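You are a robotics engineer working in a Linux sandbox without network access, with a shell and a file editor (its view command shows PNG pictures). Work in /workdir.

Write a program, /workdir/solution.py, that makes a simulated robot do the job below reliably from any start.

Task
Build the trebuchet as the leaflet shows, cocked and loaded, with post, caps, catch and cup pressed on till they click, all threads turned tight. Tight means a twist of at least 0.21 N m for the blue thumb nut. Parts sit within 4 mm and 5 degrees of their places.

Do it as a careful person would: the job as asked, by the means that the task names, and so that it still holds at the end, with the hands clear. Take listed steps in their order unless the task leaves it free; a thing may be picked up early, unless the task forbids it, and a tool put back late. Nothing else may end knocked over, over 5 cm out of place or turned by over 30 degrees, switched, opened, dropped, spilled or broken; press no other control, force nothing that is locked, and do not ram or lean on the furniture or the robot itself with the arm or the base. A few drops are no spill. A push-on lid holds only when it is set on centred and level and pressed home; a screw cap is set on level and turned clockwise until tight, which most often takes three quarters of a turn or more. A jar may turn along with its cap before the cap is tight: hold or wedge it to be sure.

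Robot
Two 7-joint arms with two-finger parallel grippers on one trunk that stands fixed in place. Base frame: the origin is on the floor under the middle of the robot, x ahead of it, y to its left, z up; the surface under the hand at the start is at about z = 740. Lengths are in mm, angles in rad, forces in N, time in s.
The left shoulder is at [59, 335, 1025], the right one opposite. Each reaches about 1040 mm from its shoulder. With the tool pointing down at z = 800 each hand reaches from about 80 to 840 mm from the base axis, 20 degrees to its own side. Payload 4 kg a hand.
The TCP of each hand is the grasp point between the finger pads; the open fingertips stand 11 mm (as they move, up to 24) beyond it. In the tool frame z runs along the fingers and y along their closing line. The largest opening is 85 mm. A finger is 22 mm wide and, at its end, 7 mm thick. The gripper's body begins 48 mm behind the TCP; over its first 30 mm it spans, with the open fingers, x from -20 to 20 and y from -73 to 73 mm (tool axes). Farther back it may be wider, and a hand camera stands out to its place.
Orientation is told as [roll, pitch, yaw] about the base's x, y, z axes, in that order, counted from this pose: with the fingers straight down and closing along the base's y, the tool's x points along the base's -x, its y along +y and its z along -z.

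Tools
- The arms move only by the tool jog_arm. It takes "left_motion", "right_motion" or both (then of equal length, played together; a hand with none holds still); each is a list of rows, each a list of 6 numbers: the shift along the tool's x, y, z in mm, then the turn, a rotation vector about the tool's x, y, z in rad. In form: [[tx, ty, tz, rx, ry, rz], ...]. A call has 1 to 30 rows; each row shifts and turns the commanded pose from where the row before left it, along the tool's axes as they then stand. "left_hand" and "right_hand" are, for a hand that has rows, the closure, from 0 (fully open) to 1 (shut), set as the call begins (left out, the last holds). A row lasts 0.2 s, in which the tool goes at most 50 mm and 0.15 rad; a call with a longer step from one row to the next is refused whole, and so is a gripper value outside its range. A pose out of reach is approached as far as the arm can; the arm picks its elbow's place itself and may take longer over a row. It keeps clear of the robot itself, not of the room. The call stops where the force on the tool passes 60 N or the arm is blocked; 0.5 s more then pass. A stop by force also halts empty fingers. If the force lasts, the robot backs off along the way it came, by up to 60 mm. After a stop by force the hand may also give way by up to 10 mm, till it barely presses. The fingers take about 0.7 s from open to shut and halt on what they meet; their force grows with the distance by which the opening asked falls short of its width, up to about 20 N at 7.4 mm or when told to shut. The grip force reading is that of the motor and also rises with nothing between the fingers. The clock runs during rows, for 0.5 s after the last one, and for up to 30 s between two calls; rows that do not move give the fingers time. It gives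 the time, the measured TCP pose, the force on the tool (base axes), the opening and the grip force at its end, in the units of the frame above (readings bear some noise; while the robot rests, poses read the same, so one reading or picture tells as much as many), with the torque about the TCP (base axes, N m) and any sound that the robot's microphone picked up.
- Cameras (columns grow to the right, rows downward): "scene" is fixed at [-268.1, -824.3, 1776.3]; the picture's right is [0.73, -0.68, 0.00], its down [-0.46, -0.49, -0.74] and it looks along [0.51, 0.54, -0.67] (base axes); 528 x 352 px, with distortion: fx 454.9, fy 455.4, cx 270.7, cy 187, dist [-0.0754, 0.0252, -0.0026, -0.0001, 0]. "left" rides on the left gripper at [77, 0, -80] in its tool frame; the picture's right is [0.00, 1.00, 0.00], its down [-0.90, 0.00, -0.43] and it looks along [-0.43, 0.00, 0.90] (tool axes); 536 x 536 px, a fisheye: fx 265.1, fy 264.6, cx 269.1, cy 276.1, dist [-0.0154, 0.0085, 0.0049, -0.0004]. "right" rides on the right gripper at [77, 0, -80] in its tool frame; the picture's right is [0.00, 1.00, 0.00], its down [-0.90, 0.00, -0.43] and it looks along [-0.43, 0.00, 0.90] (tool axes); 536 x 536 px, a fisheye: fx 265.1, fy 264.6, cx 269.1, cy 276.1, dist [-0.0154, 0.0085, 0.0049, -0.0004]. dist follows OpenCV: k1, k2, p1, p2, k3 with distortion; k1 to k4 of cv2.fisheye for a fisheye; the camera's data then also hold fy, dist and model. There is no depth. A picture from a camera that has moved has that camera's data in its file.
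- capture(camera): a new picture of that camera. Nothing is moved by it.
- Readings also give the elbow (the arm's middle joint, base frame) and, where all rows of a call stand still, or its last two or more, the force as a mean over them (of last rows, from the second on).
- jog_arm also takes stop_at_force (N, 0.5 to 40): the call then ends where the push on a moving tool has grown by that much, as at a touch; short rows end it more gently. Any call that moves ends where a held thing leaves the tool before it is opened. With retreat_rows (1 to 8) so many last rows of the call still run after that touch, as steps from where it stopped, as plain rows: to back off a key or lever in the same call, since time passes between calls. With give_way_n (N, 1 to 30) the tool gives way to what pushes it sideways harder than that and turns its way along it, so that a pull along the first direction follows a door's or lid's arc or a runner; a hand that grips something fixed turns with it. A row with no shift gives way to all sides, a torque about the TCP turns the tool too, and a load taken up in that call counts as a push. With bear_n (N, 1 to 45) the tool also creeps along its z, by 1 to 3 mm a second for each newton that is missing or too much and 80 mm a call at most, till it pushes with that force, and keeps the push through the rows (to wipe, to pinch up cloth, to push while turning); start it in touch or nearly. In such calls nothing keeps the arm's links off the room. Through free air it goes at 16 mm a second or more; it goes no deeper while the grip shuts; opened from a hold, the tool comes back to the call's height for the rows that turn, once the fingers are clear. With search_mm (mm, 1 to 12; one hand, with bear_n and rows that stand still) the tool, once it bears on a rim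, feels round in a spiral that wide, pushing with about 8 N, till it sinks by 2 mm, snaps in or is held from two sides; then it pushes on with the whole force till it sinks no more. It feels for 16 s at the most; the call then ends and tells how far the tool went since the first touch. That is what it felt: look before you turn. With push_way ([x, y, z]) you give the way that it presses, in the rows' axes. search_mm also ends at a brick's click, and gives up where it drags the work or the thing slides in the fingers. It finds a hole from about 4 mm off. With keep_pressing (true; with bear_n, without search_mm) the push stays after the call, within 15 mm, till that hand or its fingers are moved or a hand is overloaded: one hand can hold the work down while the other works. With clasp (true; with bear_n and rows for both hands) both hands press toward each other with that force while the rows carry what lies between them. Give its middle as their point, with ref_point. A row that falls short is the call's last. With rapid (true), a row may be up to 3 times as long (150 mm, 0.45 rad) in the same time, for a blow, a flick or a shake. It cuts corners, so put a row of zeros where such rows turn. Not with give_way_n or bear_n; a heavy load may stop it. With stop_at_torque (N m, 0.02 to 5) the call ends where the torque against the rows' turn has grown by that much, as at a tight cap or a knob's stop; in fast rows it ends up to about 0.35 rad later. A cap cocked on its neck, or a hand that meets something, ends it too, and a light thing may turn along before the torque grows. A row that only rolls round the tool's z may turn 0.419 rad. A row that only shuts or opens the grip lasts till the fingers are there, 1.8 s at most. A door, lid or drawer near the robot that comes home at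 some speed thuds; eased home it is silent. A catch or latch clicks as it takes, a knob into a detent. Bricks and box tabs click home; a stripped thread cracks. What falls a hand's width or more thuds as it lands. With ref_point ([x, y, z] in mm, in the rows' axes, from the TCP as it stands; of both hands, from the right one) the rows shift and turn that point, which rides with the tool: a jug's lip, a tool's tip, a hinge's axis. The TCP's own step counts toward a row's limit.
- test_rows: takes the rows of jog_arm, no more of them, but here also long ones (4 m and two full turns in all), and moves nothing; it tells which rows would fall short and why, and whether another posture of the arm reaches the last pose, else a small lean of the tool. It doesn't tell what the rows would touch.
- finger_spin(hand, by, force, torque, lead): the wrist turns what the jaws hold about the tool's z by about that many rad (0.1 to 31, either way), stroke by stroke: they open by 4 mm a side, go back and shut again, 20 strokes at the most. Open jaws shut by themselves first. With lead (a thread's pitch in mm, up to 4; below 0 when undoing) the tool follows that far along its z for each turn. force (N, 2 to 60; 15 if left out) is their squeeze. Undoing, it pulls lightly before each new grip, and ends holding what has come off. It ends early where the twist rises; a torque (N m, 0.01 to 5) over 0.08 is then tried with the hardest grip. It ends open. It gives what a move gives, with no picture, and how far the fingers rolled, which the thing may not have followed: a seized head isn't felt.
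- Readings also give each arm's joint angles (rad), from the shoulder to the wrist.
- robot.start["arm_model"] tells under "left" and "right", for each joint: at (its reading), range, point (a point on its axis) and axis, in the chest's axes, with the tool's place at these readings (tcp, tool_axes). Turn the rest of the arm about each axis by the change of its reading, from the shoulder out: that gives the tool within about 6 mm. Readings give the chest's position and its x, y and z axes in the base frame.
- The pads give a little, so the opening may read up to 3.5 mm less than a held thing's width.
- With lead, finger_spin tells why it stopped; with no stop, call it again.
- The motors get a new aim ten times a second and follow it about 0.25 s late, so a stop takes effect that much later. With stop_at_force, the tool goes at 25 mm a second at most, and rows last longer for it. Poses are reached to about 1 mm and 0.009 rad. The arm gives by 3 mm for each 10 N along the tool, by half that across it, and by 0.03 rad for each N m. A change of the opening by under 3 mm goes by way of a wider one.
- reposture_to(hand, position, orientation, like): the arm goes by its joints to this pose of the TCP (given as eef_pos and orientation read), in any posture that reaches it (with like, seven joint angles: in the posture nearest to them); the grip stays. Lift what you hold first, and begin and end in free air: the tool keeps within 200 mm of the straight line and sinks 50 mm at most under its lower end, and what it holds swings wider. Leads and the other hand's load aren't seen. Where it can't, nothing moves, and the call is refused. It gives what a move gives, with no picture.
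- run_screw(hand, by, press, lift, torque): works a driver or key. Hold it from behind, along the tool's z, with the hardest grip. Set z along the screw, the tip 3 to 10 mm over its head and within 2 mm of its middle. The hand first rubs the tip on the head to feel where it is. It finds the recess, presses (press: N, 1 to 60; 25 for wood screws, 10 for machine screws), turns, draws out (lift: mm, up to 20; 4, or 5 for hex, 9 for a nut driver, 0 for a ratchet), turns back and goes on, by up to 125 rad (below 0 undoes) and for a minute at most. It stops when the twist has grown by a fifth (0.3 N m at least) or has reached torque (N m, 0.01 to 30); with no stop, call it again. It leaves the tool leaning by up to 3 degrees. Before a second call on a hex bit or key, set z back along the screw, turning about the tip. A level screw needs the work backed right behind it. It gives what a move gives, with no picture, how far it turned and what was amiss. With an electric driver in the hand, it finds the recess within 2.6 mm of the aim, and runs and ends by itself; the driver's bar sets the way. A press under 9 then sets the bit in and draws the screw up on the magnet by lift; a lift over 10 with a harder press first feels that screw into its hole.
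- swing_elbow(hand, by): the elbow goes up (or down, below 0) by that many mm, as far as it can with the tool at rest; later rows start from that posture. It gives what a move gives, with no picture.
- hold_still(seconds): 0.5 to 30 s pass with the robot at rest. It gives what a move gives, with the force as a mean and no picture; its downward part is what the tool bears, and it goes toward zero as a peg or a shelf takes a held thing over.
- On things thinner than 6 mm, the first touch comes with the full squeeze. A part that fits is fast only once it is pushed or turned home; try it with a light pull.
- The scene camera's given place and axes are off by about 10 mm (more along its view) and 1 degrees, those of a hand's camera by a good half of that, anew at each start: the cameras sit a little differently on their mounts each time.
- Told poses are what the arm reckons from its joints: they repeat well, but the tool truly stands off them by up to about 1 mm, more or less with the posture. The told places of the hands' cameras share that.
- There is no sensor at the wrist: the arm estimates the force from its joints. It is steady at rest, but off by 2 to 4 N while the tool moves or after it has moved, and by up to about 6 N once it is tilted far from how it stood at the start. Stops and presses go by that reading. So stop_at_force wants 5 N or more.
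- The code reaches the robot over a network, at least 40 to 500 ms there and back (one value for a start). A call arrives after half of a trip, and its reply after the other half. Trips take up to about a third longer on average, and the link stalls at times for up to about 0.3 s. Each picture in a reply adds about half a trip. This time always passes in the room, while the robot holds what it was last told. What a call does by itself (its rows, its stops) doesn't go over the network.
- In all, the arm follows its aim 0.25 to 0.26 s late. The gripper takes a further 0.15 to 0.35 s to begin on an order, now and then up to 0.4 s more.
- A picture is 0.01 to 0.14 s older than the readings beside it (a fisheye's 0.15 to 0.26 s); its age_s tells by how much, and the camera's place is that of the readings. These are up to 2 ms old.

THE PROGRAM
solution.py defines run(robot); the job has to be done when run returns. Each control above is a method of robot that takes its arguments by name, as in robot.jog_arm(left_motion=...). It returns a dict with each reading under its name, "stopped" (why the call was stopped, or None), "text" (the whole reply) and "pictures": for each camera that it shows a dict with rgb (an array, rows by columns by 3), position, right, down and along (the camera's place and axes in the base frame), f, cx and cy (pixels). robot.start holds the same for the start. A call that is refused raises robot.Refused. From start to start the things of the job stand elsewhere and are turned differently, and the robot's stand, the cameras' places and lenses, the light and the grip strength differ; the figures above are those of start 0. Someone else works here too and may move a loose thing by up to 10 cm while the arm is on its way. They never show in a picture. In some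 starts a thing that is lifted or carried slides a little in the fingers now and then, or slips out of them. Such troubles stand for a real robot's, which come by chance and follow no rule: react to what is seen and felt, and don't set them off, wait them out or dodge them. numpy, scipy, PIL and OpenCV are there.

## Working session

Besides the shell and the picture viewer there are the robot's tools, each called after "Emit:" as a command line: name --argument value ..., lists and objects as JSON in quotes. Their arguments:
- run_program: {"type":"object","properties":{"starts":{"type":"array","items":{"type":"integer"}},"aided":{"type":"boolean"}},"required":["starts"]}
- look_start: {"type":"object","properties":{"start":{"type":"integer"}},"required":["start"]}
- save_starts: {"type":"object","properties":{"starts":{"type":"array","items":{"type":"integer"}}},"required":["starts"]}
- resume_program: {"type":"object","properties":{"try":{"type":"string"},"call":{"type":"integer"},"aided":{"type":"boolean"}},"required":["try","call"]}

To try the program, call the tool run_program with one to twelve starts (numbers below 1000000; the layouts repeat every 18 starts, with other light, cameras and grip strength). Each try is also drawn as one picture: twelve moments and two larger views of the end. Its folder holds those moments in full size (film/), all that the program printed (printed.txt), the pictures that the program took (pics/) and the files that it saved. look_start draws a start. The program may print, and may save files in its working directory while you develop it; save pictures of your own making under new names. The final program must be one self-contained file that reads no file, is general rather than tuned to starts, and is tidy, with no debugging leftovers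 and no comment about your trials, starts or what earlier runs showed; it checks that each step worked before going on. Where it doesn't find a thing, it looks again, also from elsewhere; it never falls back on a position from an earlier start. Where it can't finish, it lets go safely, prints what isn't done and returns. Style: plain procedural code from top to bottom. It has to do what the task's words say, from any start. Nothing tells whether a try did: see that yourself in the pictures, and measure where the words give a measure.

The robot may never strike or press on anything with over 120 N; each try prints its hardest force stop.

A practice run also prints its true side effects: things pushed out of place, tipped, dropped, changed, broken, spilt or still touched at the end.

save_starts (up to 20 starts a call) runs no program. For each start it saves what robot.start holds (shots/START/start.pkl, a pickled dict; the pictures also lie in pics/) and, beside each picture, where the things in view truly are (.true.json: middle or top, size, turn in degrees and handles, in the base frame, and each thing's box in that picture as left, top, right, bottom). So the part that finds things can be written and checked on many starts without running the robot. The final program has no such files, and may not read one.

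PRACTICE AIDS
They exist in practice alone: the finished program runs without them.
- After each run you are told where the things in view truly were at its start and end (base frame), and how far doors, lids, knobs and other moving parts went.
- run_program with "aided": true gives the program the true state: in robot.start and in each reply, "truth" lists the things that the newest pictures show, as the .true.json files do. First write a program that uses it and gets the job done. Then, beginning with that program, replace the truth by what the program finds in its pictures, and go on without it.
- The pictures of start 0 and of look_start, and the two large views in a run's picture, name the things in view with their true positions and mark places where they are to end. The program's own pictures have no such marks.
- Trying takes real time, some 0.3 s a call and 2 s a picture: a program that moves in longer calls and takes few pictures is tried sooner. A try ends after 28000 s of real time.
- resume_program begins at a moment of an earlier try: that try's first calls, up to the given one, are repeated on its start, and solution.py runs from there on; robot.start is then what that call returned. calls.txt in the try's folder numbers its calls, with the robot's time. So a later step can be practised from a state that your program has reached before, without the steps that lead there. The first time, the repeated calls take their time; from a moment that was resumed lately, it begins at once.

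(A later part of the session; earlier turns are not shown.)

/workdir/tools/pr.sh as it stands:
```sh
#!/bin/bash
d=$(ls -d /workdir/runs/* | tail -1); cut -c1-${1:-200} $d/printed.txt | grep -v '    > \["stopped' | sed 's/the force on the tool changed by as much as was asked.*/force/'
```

```bash
cd /workdir; tools/pr.sh 150 | head -150 | sed 's/  */ /g; s/\[ /[/g; s/ \]/]/g'
```

```text
[0s c0 v0] judge base 2 10 q0.46 [557.5 -48.3 740.] y-89 t0.0 
[50s c32 v10] judge base 10 10 q0.29 [558.4 -46.4 740.] y-89 t0.0 
[50s c32 v10] cal left 5 0.77 [1.7 5. -5.8] [-0.2 0.3 -0.5] [556.5 -50.3 740.] y-90 t0.0
[50s c32 v10] cal left 5 0.59 [2.4 4.8 -5.5] [-0.3 0.2 -0.5] [556.5 -50.2 740.] y90 t0.0
[50s c32 v10] cal right 5 0.79 [-0.3 -2.9 -2.8] [-0.1 0.6 0.6] [556.9 -51. 740.] y-90 t0.0
[50s c32 v10] cal right 5 0.56 [-0.1 -2.8 -2.7] [-0. 0.6 0.6] [556.9 -51.1 740.] y90 t0.0
[50s c32 v10] judge leaflet 10 3 q0.68 [781.4 -28.9 739.9] y-1 t0.0 
[50s c32 v10] judge rack 10 10 q0.70 [608.9 297. 740.] y-90 t0.0 
[50s c32 v10] judge tower 10 14 q0.70 [644.2 297.1 750.9] y-90 t0.4 
[50s c32 v10] judge tower 10 14 q0.67 [574.4 296.8 750.8] y-90 t0.5 
[50s c32 v10] judge post 10 4 q0.57 [440.7 7.3 740.] y76 t0.0 
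[50s c32 v10] judge arm 10 6 q0.51 [699.2 -10.1 752.6] y-88 t1.4 
[50s c32 v10] judge rest 10 10 q0.39 [705.2 -7.1 740.] y91 t0.0 
[50s c32 v10] judge ball 10 5 q0.94 [589.1 -415.1 739.8] y0 t0.0 
[50s c32 v10] judge cup 10 4 q0.94 [724.1 -224.2 740.] y0 t0.0 
[50s c32 v10] judge catch 10 10 q0.77 [533.1 421.6 740.] y7 t0.0 
[50s c32 v10] judge cap 10 10 q0.84 [475.5 343. 740.] y13 t0.0 
[50s c32 v10] judge cap 10 6 q0.84 [735.8 167.5 740.] y29 t0.0 
[50s c32 v10] judge tie 10 8 q0.83 [437.7 99.5 740.] y96 t0.0 
[50s c32 v10] judge tie 10 3 q0.80 [484. 225.7 740.] y37 t0.0 
[50s c32 v10] judge nut 10 1 q0.74 [500. -364.9 740.] y0 t0.0 
[50s c32 v10] judge block 10 10 q0.77 [445.7 -51.9 740.] y99 t0.0 
[50s c32 v10] judge block 10 10 q0.75 [425.4 -388.7 740.] y168 t0.0 
[50s c32 v10] judge disc 10 4 q0.86 [419.5 -171.6 740.] y-0 t0.0 
[50s c32 v10] judge disc 10 4 q0.84 [447.6 -271.7 740.] y0 t0.0 
[50s c32 v10] judge disc 10 4 q0.77 [721.7 -351.9 740.] y0 t0.0 
[50s c32 v10] judge ring 10 4 q0.46 [645.2 -374.1 740.] y0 t0.0 
[91s c38 v12] cal right 7 0.81 [1.2 -2.6 -2.] [-0. 0.3 0.6] [557.1 -51. 740.] y-90 t0.0
[111s c45 v14] cal left 7 0.79 [3.8 4.4 -5.3] [-0.3 -0. -0.5] [556.7 -50.4 740.] y-90 t0.0
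[111s c45 v14] TAKE block right cost1.9 w50 tips[0. 0. 13.7] [425.4 -388.7 774.9] y-12 t0.0 
[125s c49 v15] judge block 1 1 q0.89 [425.4 -387.6 740.] y168 t0.0 err[-0.6 -0.6 -0.1]
[129s c51 v15] down free [0.9 -0.1 -0.7] F [1.2 0.5 1.6]
[136s c56 v16] taken 49.9 [0. 0. -0.3]
[141s c59 v17] inhand s0.86 [-0.2 0.1 0.4] [0.2 -0.1 -0.] err[-0.6 -1.3 -0.9]
[141s c59 v17] seat [0.1 0. -0.3] base moved [0.4 -0.1] part off [0.5 0.7 33.4]
[145s c61 v17] down free [1.7 -1. 0.4] F [0.6 -2. -0.2]
[151s c66 v18] seat [0.1 0. -0.3] base moved [-0. -0.1] part off [0.6 0.7 -0.2]
[151s c66 v18] judge block 1 2 q0.66 [556.9 -198. 753.2] y-90 t0.2 err[-0.1 -2. -1.9]
[151s c66 v18] IS_SEATED True
[151s c66 v18] TAKE block left cost3.2 w50 tips[0. 0. 15.] [446.6 -57.4 775.3] y-81 t15.0 
[163s c70 v19] judge block 1 1 q0.72 [442.8 -37.1 754.8] y-128 t90.0 err[-0.4 -0.7 -0.2]
[168s c72 v19] down free [-0.5 0.7 -0.1] F [-0.1 -0.9 -1.]
[174s c77 v20] taken 49.9 [-0.5 0. -0.4]
[186s c81 v21] inhand s0.92 [-1.1 0.1 -0.3] [0.1 0.1 0.2] err[0.1 -0.9 0.6]
[186s c81 v21] seat [0.2 -1. -0.1] base moved [-0.8 -0.2] part off [0.5 0.6 34.7]
[190s c83 v21] down free [-0.5 1.2 2.1] F [-0.3 2.7 0.8]
[195s c88 v22] seat [0.3 -0.1 0.1] base moved [-0. -0.3] part off [-0.8 0. 0.3]
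[195s c88 v22] judge block 1 2 q0.81 [556. 80.8 769.6] y-93 t89.2 err[-0.1 -1.4 -0.2]
[195s c88 v22] IS_SEATED True
[195s c88 v22] TAKE tower left cost0.0 w8.2 tips[0. 0. 121.] [643.1 297.4 896.4] y90 t0.4 
[200s c91 v23] judge tower 1 1 q0.82 [643.9 296.3 750.7] y-89 t0.4 err[-0.2 -1.1 0.7]
[204s c93 v23] down free [-0.2 0.1 0.1] F [-1. 1. -0.5]
[210s c98 v24] taken 7.7 [0.6 0. -0.3]
[220s c102 v25] inhand s0.90 [1.9 0.4 0.6] [-0. 0.6 -0.3] err[-1. 0.1 3.8]
[220s c102 v25] seat [-0.9 0.3 -0.4] base moved [0.3 0.9] part off [1.8 -1.6 48.9]
[224s c104 v25] down TOUCH [-0.1 0.8 27.7] F [-0.1 1. 0.3]
[225s c105 v25] press 8 {} [0.2 -0.1 0.] F [-0.9 2. 7.1]
[226s c107 v26] inhand s0.88 [-0. 0.3 -0.2] [-0.2 -0.1 0.2] err[-0.3 -0.2 3.5] tilt1
[226s c107 v26] seat [0.2 0.3 -0.3] base moved [0.2 -0.2] part off [0.9 0.7 25.6]
[229s c110 v27] inhand s0.89 [0.1 -0.1 -0.3] [0. -0. 0.] err[-0.3 -0. 3.5] tilt1
[229s c110 v27] seat [-0.1 0.1 -0.3] base moved [0.1 0.1] part off [0.8 0.6 29.6]
[234s c112 v27] down TOUCH [-0.4 0.3 -0.3] F [-0.3 0.7 -0.2]
[235s c113 v27] press 8 {} [0.3 0.2 -0.3] F [-1.9 2. 7.9]
[252s c114 v27] > jog_arm {'bear_n': 8, 'search_mm': 3} the left tool went since the first touch: [-0.2, 0.3, -0.3]
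[252s c114 v27] press 8 {'search_mm': 3} [-0.2 0.4 -0.1] F [-3.2 -4.2 8.5]
[253s c116 v28] inhand s0.80 [1. 0. -1.3] [-0. 0.2 -0.5] err[0.1 -1.3 4.5]
[253s c116 v28] seat [0.1 -0.1 -0.4] base moved [-0.1 -0.1] part off [0. 0.1 4.7]
[257s c119 v29] inhand s0.91 [2.8 -0. 4.3] [0. 1. 0.5] err[-0.7 -0.6 0.9] tilt1
[257s c119 v29] seat [-0.1 -0. -0.1] base moved [-0. 0.1] part off [-3.6 1.4 24.8]
[260s c122 v30] inhand s0.90 [0.1 -0. -0.3] [0. -0.1 0.1] err[-0.3 -0.9 0.2] tilt1
[260s c122 v30] seat [0.3 0.2 -0.2] base moved [0.2 -0.3] part off [-2.4 1.6 35.2]
[265s c124 v30] down free [1.1 4.1 -3.9] F [-1.8 -0.2 1.6]
[270s c129 v31] seat [-0.2 -0.2 -0.3] base moved [-0.2 0.2] part off [0.1 -0.1 1.3]
[270s c129 v31] judge tower 1 2 q0.88 [591.7 3.9 757.9] y90 t2.3 err[-0.3 0.8 2.9]
[270s c129 v31] IS_SEATED True
[270s c129 v31] TAKE tower left cost0.0 w8.2 tips[0. 0. 121.] [573.2 297.3 896.2] y90 t0.5 
[280s c133 v32] judge tower 1 1 q0.79 [573.4 296.8 750.5] y-90 t0.2 err[-0.4 -1.4 0.5]
[284s c135 v32] down free [1. -0.2 -0.3] F [0.1 0.4 -1.]
[290s c140 v33] taken 7.9 [0. 0. -0.8]
[300s c144 v34] inhand s0.89 [1.5 0.4 -0.8] [-0. 0.4 -0.2] err[-0.1 -0.2 0.3]
[300s c144 v34] seat [0.1 0.2 -0.] base moved [0.2 -0.1] part off [1. 0.8 50.2]
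[306s c146 v34] down free [1. 1. 2.6] F [-1.5 1.9 2.6]
[312s c151 v35] seat [-0.2 0.1 -0.4] base moved [-0. 0.1] part off [-0. -0.4 1.]
[312s c151 v35] judge tower 1 2 q0.80 [521.9 -1.6 754.8] y90 t0.3 err[-0.2 -1.1 -0.2]
[312s c151 v35] IS_SEATED True
[312s c151 v35] TAKE tie left cost3.9 w14.0 tips[0. 0. 1.9] [484. 225.7 766.4] y-143 t0.0 
[317s c154 v36] judge tie 1 1 q0.88 [484.1 225.7 740.] y37 t0.0 err[0.1 -1.3 0.6]
[322s c156 v36] down free [1.2 0.6 0.3] F [-0.8 0.7 -1.]
[328s c161 v37] taken 14.1 [0.1 0. 0.2]
[334s c164 v38] inhand s0.73 [0.8 0.4 -2.] [-0.8 0.7 0.1] err[-1.4 -0.7 1.5]
[334s c164 v38] seat [0. -0.2 0.1] base moved [0.2 -0.2] part off [0.4 0.4 45.8]
[338s c166 v38] down TOUCH [0.3 0.6 17.2] F [-1.5 1.7 -0.9]
[340s c167 v38] press 8 {} [0.3 -0.1 -0.3] F [-5.5 4.7 9.1]
[341s c169 v39] inhand s0.81 [0.2 0.1 0.] [-0.4 -0. -0.1] err[-1.2 -0.9 1.7] tilt1
[341s c169 v39] seat [-0.1 -0.1 0.4] base moved [-0.1 -0.1] part off [-0.4 -0.6 7.8]
[344s c172 v40] inhand s0.65 [-0.5 0. 0.2] [-0.2 -0.3 0.1] err[-0.9 0.1 0.9] tilt1
[344s c172 v40] seat [0.1 0.2 0.2] base moved [0.1 0.2] part off [0.9 -0.8 30.1]
[349s c174 v40] down free [0.3 0.1 -2.9] F [-1.7 1.1 3.2]
[354s c179 v41] seat [-0.2 -0.1 0.1] base moved [-0.2 -0.1] part off [-0.4 0.4 1.6]
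[354s c179 v41] judge tie 1 2 q0.82 [556.1 50.8 788.2] y0 t2.2 err[-1.7 -0.2 3.8]
[354s c179 v41] IS_SEATED True
[354s c179 v41] TAKE tie right cost2.9 w14.0 tips[0. 0. 1.9] [437.7 99.5 766.4] y96 t0.0 
[368s c184 v42] judge tie 1 1 q0.91 [438. 99.6 740.] y-84 t0.0 err[-0. -0.4 0.6]
[372s c186 v42] down free [-0.6 -0.3 -2.5] F [0.6 -1.3 1.2]
[378s c191 v43] taken 14.1 [-0.5 0. 0.4]
[387s c195 v44] inhand s0.72 [0.9 -0.4 -0.1] [1.2 -0.5 0.3] err[-1.2 -1.2 1.5]
[387s c195 v44] seat [-0.1 -0.7 -0.1] base moved [-0.1 -0.7] part off [-2.1 -0.9 44.]
[392s c197 v44] down TOUCH [-1.3 -0.4 4.3] F [1.7 -1.5 0.8]
[393s c198 v44] press 8 {} [-0.1 0.1 -0.4] F [-1.4 -3. 9.3]
[394s c200 v45] inhand s0.74 [1.9 0.2 1.8] [0.6 5.1 -0.6] err[-2.6 -1.4 -0.2] tilt1
[394s c200 v45] seat [0.1 0.2 0.3] base moved [0.1 0.2] part off [-1.6 0.7 -0.1]
[401s c205 v46] seat [0.1 -0. -0.] base moved [0.1 -0.] part off [-1.7 0.9 -0.]
[401s c205 v46] judge tie 1 2 q0.83 [555.6 -51.6 787.4] y0 t0.9 err[-2.3 -1.6 3.]
[401s c205 v46] IS_SEATED True
[401s c205 v46] TAKE post right cost0.0 w16 tips[0. 0. 113.] [440.7 7.3 877.5] y166 t0.0 
[407s c209 v47] judge post 1 1 q0.69 [441.4 6.7 740.] y75 t0.0 err[0.4 -1.2 0.3]
[411s c211 v47] down free [0.3 -0.1 0.5] F [1.4 -0.3 0.7]
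[417s c216 v48] taken 16.1 [-0.5 0. 0.3]
[425s c219 v49] inhand s0.77 [0.1 -0.2 -0.1] [0.1 -0.1 -0.1] err[0.2 -1.3 -0.4]
[425s c219 v49] seat [-0.2 0. -0.6] base moved [0. 0.2] part off [-0.4 1.3 47.7]
[431s c221 v49] down TOUCH [0.9 0.5 3.4] F [0.2 -0.3 2.3]
[432s c222 v49] > jog_arm {'bear_n': 12} heard: snap
[432s c222 v49] press 12 {} [0.1 -0.1 -1.4] F [0.1 -2.2 8.2]
[438s c227 v50] seat [-0. -0.2 -0.4] base moved [-0.2 0.] part off [0.1 0.3 0.4]
[438s c227 v50] judge post 1 2 q0.32 [561.4 -144.3 756.1] y-91 t1.9 err[2. -0.1 1.3]
[438s c227 v50] IS_SEATED True
[438s c227 v50] TAKE arm left cost1.4 w16.2 tips[-17.9 0. -3.1] [698. 14.2 773.] y-89 t15.2 
[453s c232 v51] judge arm 1 1 q0.84 [698.6 -9.8 752.8] y-88 t0.4 err[-0.5 -0.8 1.]
[457s c234 v51] down free [-0.2 -1. 0.4] F [0.2 0.4 -0.8]
[463s c239 v52] taken 16.1 [-0.7 0. 0.6]
[469s c242 v53] inhand s0.92 [-0.6 0.5 -0.3] [-1.4 -0.2 -0.3] err[-0.5 -0.8 0.7]
[469s c242 v53] seat [-0.6 -0.6 0.1] base moved [-0.7 0.6] part off [0.9 -0.8 38.2]
[474s c244 v53] down free [-0.5 -0.4 3.1] F [-1.6 0.6 3.4]
[480s c249 v54] seat [0.2 0.4 0.2] base moved [0.4 -0.2] part off [0.1 0.2 1.3]
[480s c249 v54] judge arm 1 2 q0.84 [556.9 -65.9 901.1] y-90 t0.7 err[-0.2 -1.1 0.3]
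[480s c249 v54] IS_SEATED True
[480s c249 v54] TAKE catch left cost2.1 w5.6 tips[0. 1. 18.1] [532.4 426.8 781.7] y-83 t15.0 
[486s c252 v55] judge catch 1 1 q0.66 [532.8 422. 740.] y-172 t0.0 err[-0.2 -1. 0.3]
[490s c254 v55] down free [2.4 0. -0.8] F [-1.9 0.2 -0.4]
[496s c259 v56] taken 5.9 [-0.1 0. 0.1]
[506s c263 v57] inhand s0.87 [0.5 0.1 -1.8] [0.4 2.6 -0.1] err[-1.2 -0.9 1.] tilt1
[506s c263 v57] seat [0.1 -0.8 0.] base moved [-0.3 -0.4] part off [0.7 -0. 34.7]
[510s c265 v57] > jog_arm {'stop_at_force': 6} heard: snap | stopped in row 10 (left hand): force
[510s c265 v57] down TOUCH [0.9 0.4 1.3] F [-1.5 2.1 -0.8]
[512s c266 v57] press 12 {} [-0.4 -0.1 -0.1] F [-4.5 5.4 10.8]
[517s c271 v58] seat [0.1 0.2 -0.1] base moved [0.3 -0.1] part off [-0.7 0.2 1.6]
[517s c271 v58] judge catch 1 2 q0.73 [556.9 -145.1 900.3] y-90 t3.1 err[-0.7 -0.4 0.6]
[517s c271 v58] IS_SEATED True
[517s c271 v58] TAKE cap left cost3.3 w34.5 tips[0. 0. 1.9] [475.5 343. 765.2] y-77 t0.0 
[524s c274 v59] judge cap 1 1 q0.90 [475.3 342.9 740.] y-168 t0.0 err[-0.7 -1.1 0.4]
```

```bash
cd /workdir; cat > tools/pr.sh <<'E'
#!/bin/bash
# pr.sh [run dir pattern] : compact print
d=$(ls -d /workdir/runs/*${1}* | tail -1); sed 's/  */ /g; s/\[ /[/g; s/ \]/]/g; s/-0\. /0 /g; s/\. / /g; s/\.\]/]/g' $d/printed.txt | cut -c1-${2:-170}
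E
tools/pr.sh 026 | sed -n 151,200p | grep -v "judge\|taken"; ls runs/026_start19 | grep -v "^v"; nproc; free -m
```

```text
[528s c276 v59] down free [-0.9 -0.7 0.3] F [-1.8 0.1 -0.9]
[542s c284 v61] inhand s0.83 [-0.3 0.1 -0.3] [-0.1 1.8 -0] err[-0.2 0.3 0.2]
[542s c284 v61] seat [-0.9 0.6 -0.1] base moved [0 0.9] part off [1.9 -1.4 35.9]
[546s c286 v61] > jog_arm {'stop_at_force': 6} heard: snap
[546s c286 v61] down free [0.8 -0.7 2.4] F [0.1 -0.4 2]
[548s c287 v61] press 12 {} [1 0.1 0] F [-0.2 0.6 12.1]
[553s c292 v62] seat [0.6 1.8 -0.1] base moved [0.1 -0.7] part off [-0.7 0.9 0.4]
[553s c292 v62] IS_SEATED True
[553s c292 v62] TAKE cap left cost4.1 w14.5 tips[0 0 6.1] [735.8 167.5 770.6] y-151 t0.0 
[566s c297 v63] down free [0.4 0 0.3] F [0.6 0.2 -0.7]
[578s c305 v65] inhand s0.85 [0.5 0.4 -1.6] [-0.1 3 -0.3] err[-0.2 -1.2 1]
[578s c305 v65] seat [-0.5 0.4 0] base moved [0.5 0.4] part off [1.2 -0.2 36.6]
[583s c307 v65] > jog_arm {'stop_at_force': 6} heard: snap
[583s c307 v65] down free [0.6 -0.4 3.2] F [-1.5 1 5.1]
[584s c308 v65] press 12 {} [0.8 0.2 -0.1] F [-1.7 0.8 11.6]
[590s c313 v66] seat [0.9 -1.5 -0.2] base moved [-0.6 -0.3] part off [-0.5 2.5 1.5]
[590s c313 v66] IS_SEATED True
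[590s c313 v66] TAKE disc left cost1.5 w39.5 tips[0 0 3.2] [419.5 -171.6 766] y180 t0.0 
[602s c318 v67] down free [0.2 0.8 -0.1] F [-0.4 0.9 -0.6]
[619s c327 v69] inhand s0.76 [-0.6 0.3 -0.5] [0.1 -0.6 0] err[-0.3 -1.4 -0.3]
[619s c327 v69] seat [0.4 -0.8 0.1] base moved [-0.2 -0.3] part off [0.6 0.9 67.4]
[625s c329 v69] down free [1.5 0.2 1.5] F [-1.1 0 1.1]
[631s c334 v70] seat [-0.2 -0.1 0.2] base moved [-0.1 0.1] part off [0.2 0.8 0]
[631s c334 v70] IS_SEATED True
[631s c334 v70] TAKE disc right cost1.9 w39.5 tips[0 0 3.2] [721.7 -351.9 766] y105 t0.0 
[650s c341 v71] down free [-0.2 0 -0.7] F [1.2 -0.9 1.3]
[664s c349 v73] inhand s0.74 [0.6 0.3 -0.7] [0.3 1 -0] err[0.8 -0.2 0.4]
[664s c349 v73] seat [0.8 1 0] base moved [0.5 -0.9] part off [-1.2 -0.5 59.2]
[670s c351 v73] down free [0.8 -0.4 2.2] F [1.9 0.8 3.7]
[675s c356 v74] seat [1.3 -0.2 -0] base moved [-0.2 0.1] part off [-1 0.7 0.7]
[675s c356 v74] IS_SEATED True
[675s c356 v74] TAKE disc right cost2.0 w39.5 tips[0 0 3.2] [447.6 -271.7 766] y150 t0.0 
[685s c361 v75] down free [0.4 -1 -0.4] F [1.5 0.1 0.5]
[698s c369 v77] inhand s0.72 [0.4 0.3 -0.2] [0.4 0.5 -0] err[0.6 -1.3 0.6]
[698s c369 v77] seat [-0.6 -0.4 -0.1] base moved [-0.1 0.1] part off [1.6 0.9 49.6]
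[704s c371 v77] down free [1.2 -1.5 2.2] F [2.1 -0.2 2.2]
[709s c376 v78] seat [0 0 0.1] base moved [0 -0.4] part off [-0.4 0.6 0.6]
calls.txt
film
film.png
ls.pkl
pics
printed.txt
rs.pkl
solution.py
2
               total        used        free      shared  buff/cache   available
Mem:            3984         353        3521          13         332        3631
Swap:              0           0           0
```

View /workdir/runs/026_start19/film.png

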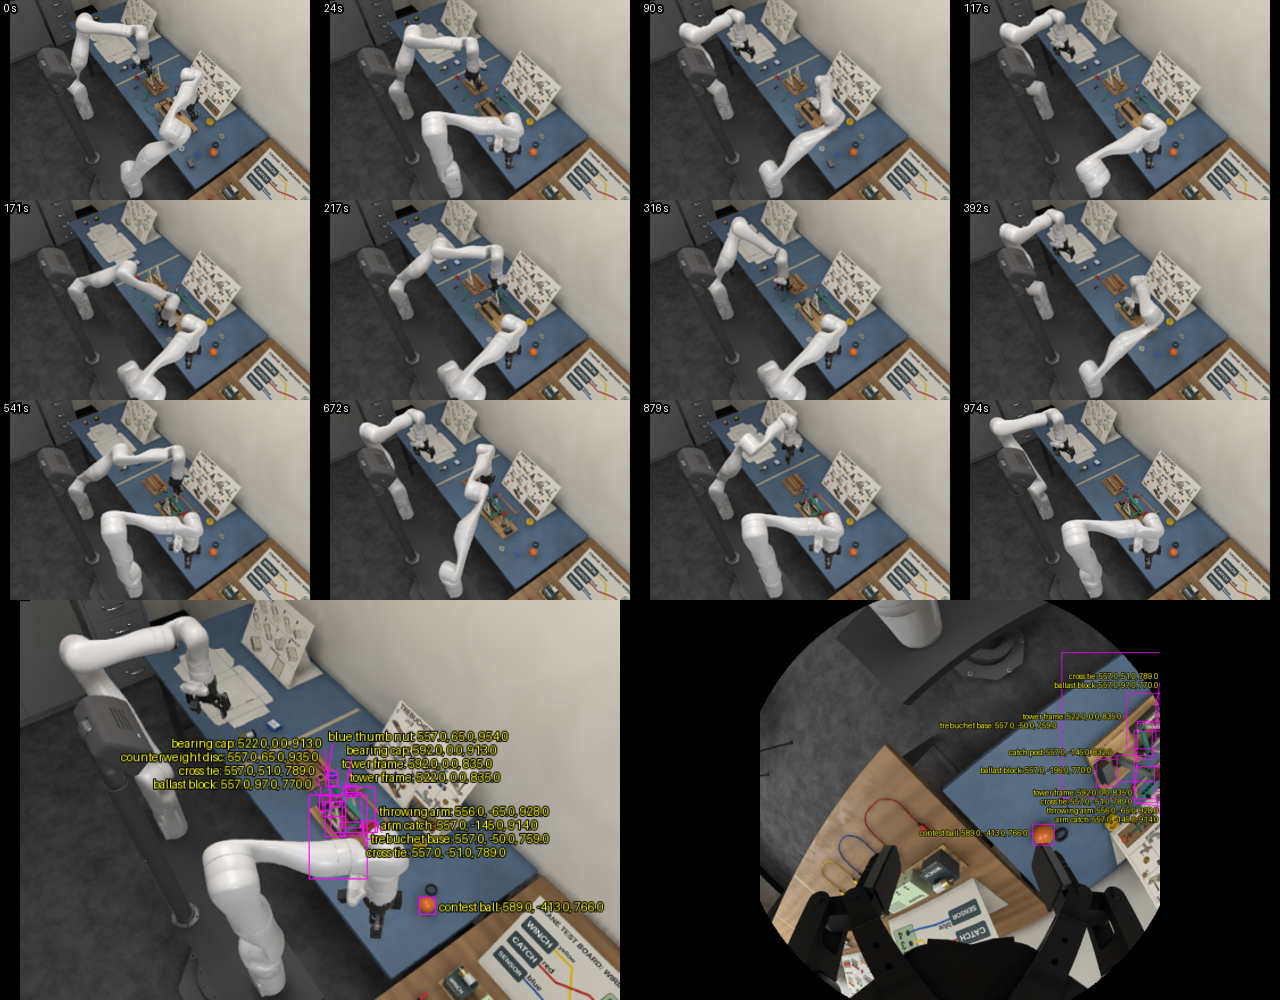

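```bash
cd /workdir && ls dev tools runs | head -150
```

```text
dev:
base0.py
base1.py
cal0.pkl
cal6.pkl
e1.py
e2.py
e3.py
e4.py
e5.py
e5lib.py
e6.py
e7.py
e8.py
e9.py
fit.py
head.py
hooks.py
m_base.py
m_fing.py
m_parts.py
p1_geo.py
p2_shapes.py
p3_vision.py
p4_find.py
p5_move.py
p6_plan.py
p7_job.py
t_base.py
t_cal.py
t_find.py
t_plan.py
vis.py

runs:
002_start0
003_start0
004_start0
005_start0
006_start18
006_start23
006_start24
006_start29
006_start32
006_start33
007_start0
008_start0
009_start0
010_start0
011_start0
012_start0
013_start0
014_start0
015_start0
016_start0
017_start0
018_start0
019_start0
020_start0
021_start0
022_start0
023_start0
024_start23
024_start24
025_start24
026_start19

tools:
cam.py
grid.py
lab.py
lay.py
mk.sh
pr.sh
sheet.py
up.py
v.py
```

```bash
cd /workdir && wc -l dev/p*.py dev/hooks.py && cat dev/p1_geo.py dev/p2_shapes.py
```

```text
   72 dev/p1_geo.py
  185 dev/p2_shapes.py
  199 dev/p3_vision.py
  237 dev/p4_find.py
  208 dev/p5_move.py
  153 dev/p6_plan.py
  364 dev/p7_job.py
   76 dev/hooks.py
 1494 total
"""Builds the trebuchet of the leaflet, one hand at a time, from what the two hand cameras show.

Lengths are in mm and angles in rad. A pose is a 4 x 4 matrix; a thing's origin is the middle of its underside.
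"""
from functools import cache

import cv2
import numpy as np
from scipy.spatial.transform import Rotation


# ---------------------------------------------------------------- geometry
def turn(vec):
    return cv2.Rodrigues(np.array(vec, float))[0]


def rx(a):
    return turn([a, 0, 0])


def ry(a):
    return turn([0, a, 0])


def rz(a):
    return turn([0, 0, a])


def frame(R=np.eye(3), p=(0, 0, 0)):
    T = np.eye(4)
    T[:3, :3], T[:3, 3] = R, p
    return T


def shift(x=0.0, y=0.0, z=0.0):
    return frame(p=(x, y, z))


def inv(T):
    return frame(T[:3, :3].T, -T[:3, :3].T @ T[:3, 3])


def apply(T, pts):
    return np.asarray(pts, float) @ T[:3, :3].T + T[:3, 3]


def length(v):
    return np.linalg.norm(v, axis=-1)


def unit(v):
    v = np.asarray(v, float)
    return v / (length(v)[..., None] + 1e-12)


def wrap(a):
    return (a + np.pi) % (2 * np.pi) - np.pi


def rotvec(R):
    return Rotation.from_matrix(R).as_rotvec()


def nudge(T, d):
    """T turned by d[3:] about its own origin and shifted by d[:3], both in the outer axes."""
    return frame(turn(d[3:]) @ T[:3, :3], T[:3, 3] + d[:3])


def grid(*axes):
    return np.stack(np.meshgrid(*axes, indexing='ij'), -1)


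# ---------------------------------------------------------------- shapes
# A shape has points along its edges, rods and balls whose outline depends on the view, and solids (boxes or upright
# cylinders) that hide and collide. Its core points lie inside the solids and its skin points on them. It is sought
# by its colour up to the height top.
XZ = frame(rx(np.pi / 2))
YZ = frame(np.array([[0, 0, 1.0], [1, 0, 0], [0, 1, 0]]))
SLOPE = frame(ry(-1.055), (0, 0, 4))


def box(lo, hi, T=np.eye(4)):
    lo, hi = np.array(lo, float), np.array(hi, float)
    return T @ shift(*(lo + hi) / 2), np.abs(hi - lo) / 2, False


def slab(hx, hy, z0, z1, x=0.0, y=0.0):
    return box((x - hx, y - hy, z0), (x + hx, y + hy, z1))


def drum(r, z0, z1, x=0.0, T=np.eye(4)):
    return box((x - r, -r, z0), (x + r, r, z1), T)[:2] + (True,)


def placed(solids, T):
    return [(T @ S, half, is_round) for S, half, is_round in solids]


def solid_points(solids, gap, inset=None):
    """Points on the solids, or with an inset, in them."""
    out = []
    for S, half, is_round in solids:
        half = half if inset is None else np.maximum(half - inset, 1e-3)
        counts = np.ceil(2 * half / gap - 0.01).astype(int) + 1
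        p = grid(*[np.linspace(-1, 1, n) if n > 1 else [0.0] for n in counts]).reshape(-1, 3)
        if inset is None:
            p = p[np.abs(p).max(1) == 1]
        if is_round:
            p[:, :2] *= (np.abs(p[:, :2]).max(1) / (length(p[:, :2]) + 1e-9))[:, None]
        out.append(apply(S, p * half))
    return np.vstack(out)


def depth_in(pts, solids):
    """How deep each point lies in the solids (below 0: how far outside)."""
    best = np.full(len(pts), -np.inf)
    for S, half, is_round in solids:
        p = np.abs((pts - S[:3, 3]) @ S[:3, :3])
        if is_round:
            p[:, :2] = length(p[:, :2])[:, None]
        best = np.maximum(best, (half - p).min(1))
    return best


def shape(lines, solids, rods=(), gap=1.5, top=np.inf):
    pts, tan = [np.zeros((0, 3))], [np.zeros((0, 3))]
    for line in lines:
        for a, b in zip(line[:-1], line[1:]):
            n = max(1, int(length(b - a) / gap + 0.13))
            pts.append(a + np.outer((np.arange(n) + 0.5) / n, b - a))
            tan.append(np.tile(unit(b - a), (n, 1)))
    skin = solid_points(solids, 1.4)
    core = solid_points(solids, 2.5 * gap, 2.5)
    core = np.random.default_rng(0).permutation(core[core[:, 2] < top])[:120]
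    return dict(pts=np.vstack(pts), tan=np.vstack(tan), rods=list(rods), solids=solids, skin=skin, core=core, top=top,
                middle=(skin.min(0) + skin.max(0)) / 2, radius=length(np.ptp(skin, axis=0)) / 2)


def loop(poly, z, T=np.eye(4)):
    return apply(T, [(x, y, z) for x, y in list(poly) + [poly[0]]])


def oblong(hx, hy, x=0.0, y=0.0):
    return [(x - hx, y - hy), (x + hx, y - hy), (x + hx, y + hy), (x - hx, y + hy)]


def circle(r, x=0.0):
    n = max(12, int(r * 4))
    r = r / np.cos(np.pi / n)
    return [(x + r * np.cos(a), r * np.sin(a)) for a in np.arange(n) * 2 * np.pi / n]


def mirrored(half):
    return half + [(-x, z) for x, z in half[::-1]]


def prism(poly, z0, z1, T=np.eye(4)):
    return [loop(poly, z0, T), loop(poly, z1, T)] + [apply(T, [(x, y, z0), (x, y, z1)]) for x, y in poly]


def slabs_shape(slabs, gap, top=np.inf):
    lines = [line for hx, hy, z0, z1, x, y in slabs for line in prism(oblong(hx, hy, x, y), z0, z1)]
    return shape(lines, [slab(*s) for s in slabs], gap=gap, top=top)


def tower_shape():
    def leg(z):
        return 33.9 - 27.1 * (z - 30) / 101

    lines = prism(mirrored([(59.5, 0), (59.5, 26), (56.5, 29), (leg(29) + 5, 29), (leg(131.4) + 5, 131.4), (13.9, 131.4),
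                            (13.9, 160), (5.4, 160), (4.4, 158), (4.4, 146)]), -4.1, 4.1, XZ)
    for z0, z1 in ((29, 75), (84, 131.4)):
        lines += [loop(mirrored([(leg(z0) - 5, z0), (leg(z1) - 5, z1)]), y, XZ) for y in (-4.1, 4.1)]
    solids = [slab(59.5, 4.1, 0, 29), slab(13.9, 4.1, 131.4, 146), slab(18, 4.1, 75, 84)]
    for s in (-1, 1):
        solids += [slab(4.6, 4.1, 146, 160, s * 9.3), drum(2.6, 29, 48, s * 51.2),
                   box((-4.8, -4.1, 0), (4.8, 4.1, 106), frame(ry(-s * 0.262), (s * 33.9, 0, 30)))]
        lines.append(loop(circle(1.8, s * 51.2), 48))
    return shape(lines, solids, [((s * 51.2, 0, 29), (s * 51.2, 0, 46), 2.55) for s in (-1, 1)], gap=2.0)


def post_shape():
    lines = prism(mirrored([(8, 0), (8, 131.4), (15.5, 131.4), (15.5, 154.5), (10.2, 154.5), (9.2, 152.5), (9.2, 145)]),
                  -8, 8, YZ)
    return shape(lines, [slab(8, 8, 0, 131.4), slab(8, 15.5, 131.4, 145)]
                 + [slab(8, 2.9, 145, 154.5, 0, y) for y in (-12.6, 12.6)])


def arm_shape():
    axle = shift(-65, 0, 4.6) @ XZ
    lines = [np.array([(-140.3, y, z), (140.3, y, z)]) for y in (-8.1, 8.1) for z in (0, 9.2)]
    lines += [np.array([(x, -8.1, 4.6), (x, 8.1, 4.6)]) for x in (-144.3, 144.3)]
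    lines += [loop(circle(r, x), z) for r, x, z in
              ((13.65, -130, 12.3), (3.5, -130, 55), (4, -130, 12.3), (3, 135.3, 18.4), (3.7, 135.3, 9.2))]
    lines += [loop(circle(r), s * y, axle) for r, y in ((3.7, 46.8), (4.8, 28.7)) for s in (-1, 1)]
    solids = [slab(143.3, 8.1, 0, 9.2), drum(3.7, -46.8, 46.8, 0, axle), drum(4.8, -28.7, 28.7, 0, axle),
              drum(13.65, 9.2, 12.3, -130), drum(4, 9.2, 54.5, -130), drum(3.7, 9.2, 17.4, 135.3)]
    rods = [((-130, 0, 12.3), (-130, 0, 54), 4), ((135.3, 0, 9.2), (135.3, 0, 17.4), 3.7)]
    rods += [((-65, s * y0, 4.6), (-65, s * y1, 4.6), r) for s in (-1, 1)
             for y0, y1, r in ((8.1, 28.7, 4.8), (28.7, 46.8, 3.7))]
    return shape(lines, solids, rods, gap=2.0)


def saddle_lines(hx, hy, notch, notch_top, top, T):
    """Edges of a hollow cover with a notch in its two broad sides."""
    poly = mirrored([(notch, notch_top), (notch, 0), (hx, 0), (hx, top)])
    return [loop(poly, y, T) for y in (-hy, hy)] + [apply(T, [(x, z, -hy), (x, z, hy)]) for x in (-hx, hx) for z in (0, top)]


def round_shape(r, h, hole):
    return shape([loop(circle(q), z) for q in (r, hole) for z in (0, h)], [drum(r, 0, h)], [((0, 0, 0), (0, 0, h), r)])


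SHAPES = dict(
    base=slabs_shape([(169.7, 64.7, 3, 15.3, 0, 0), (12.3, 12.3, 15.3, 37, 95, 0)]
                     + [(64.3, 8.2, 15.3, 39.2, -50, y) for y in (-35, 35)]
                     + [(18.7, 29.5, 15.3, 24.3, x, 0) for x in (-146.3, 146.3)], 4.0, 15),
    rack=slabs_shape([(89.7, 70, 0, 10, 15, 0), (15, 15, 10, 30, 88, 0)]
                     + [(63.5, 11, 10, 26, 0, y) for y in (-35, 35)], 4.0, 10),
    rest=slabs_shape([(6, 25, 0, 12, x, 0) for x in (-100, 100)] + [(94, 6, 0, 3, 0, 0)], 2.0),
    block=slabs_shape([(14.7, 24.7, 0, 29.7, 0, 0)], 1.5),
    tower=tower_shape(),
    tie=shape(prism(oblong(43.8, 6.85), 0, 9.2) + [loop(circle(3.6, x), z) for x in (-35, 35) for z in (0, 9.2)],
              [slab(43.8, 6.85, 0, 9.2)]),
    post=post_shape(),
    arm=arm_shape(),
    catch=shape(saddle_lines(18.7, 11.25, 10.2, 11, 14.7, YZ) + prism(oblong(2.6, 11.6), 14.7, 28.6),
                [slab(11.25, 18.7, 0, 14.7), slab(2.6, 11.6, 14.7, 28.6)]),
    cap=shape(saddle_lines(17.2, 7.1, 6, 10.9, 14.8, XZ), [slab(17.2, 7.1, 0, 14.8)]),
    disc=round_shape(19.5, 9, 5.1),
    nut=round_shape(14.55, 14.3, 4.2),
    cup=shape([loop(circle(r), z) for r, z in ((24.3, 28.5), (20.8, 28.5), (24.3, 11))],
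              [drum(24.3, 11, 28.5), drum(15, 0, 11)], [((0, 0, 11), (0, 0, 28.5), 24.3)]),
    ball=shape([], [drum(r, 26 - z, 26 + z) for r, z in ((25.2, 5), (23, 11), (19, 17), (13, 22), (3, 25.8))],
               [((0, 0, 26), (0, 0, 26), 25.8)]),
    ring=shape([loop(circle(r), 4) for r in (20, 12)], [drum(20, 0, 8)]),
    leaflet=shape([apply(SLOPE, [(150, -210, 0), (0, -210, 0), (0, 210, 0), (150, 210, 0)])],
                  [box((0, -210, -8), (330, 210, 0), SLOPE)], gap=6.0, top=62),
)


def symmetries(kind, *turns):
    """All the ways of turning a thing about its middle that these turns give, each leaving it as it was."""
    group = [np.eye(3)]
    for R in group:
        group += [R @ S for S in turns if all(np.abs(R @ S - Q).max() > 0.01 for Q in group)]
    middle = np.array([0, 0, SHAPES[kind]['middle'][2]])
    return np.array([frame(R, middle - R @ middle) for R in group])


HALF, ROUND, FLIP = rz(np.pi), rz(np.pi / 12), rx(np.pi)
ALIKE = {kind: symmetries(kind, *turns) for kind, turns in dict(
    base=[], rack=[], rest=[HALF], leaflet=[], arm=[], tower=[HALF], post=[HALF], catch=[HALF], cap=[HALF], tie=[HALF, FLIP],
    block=[HALF, ry(np.pi / 2)], disc=[ROUND, FLIP], nut=[ROUND, FLIP], ring=[ROUND], cup=[ROUND], ball=[ROUND]).items()}
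```

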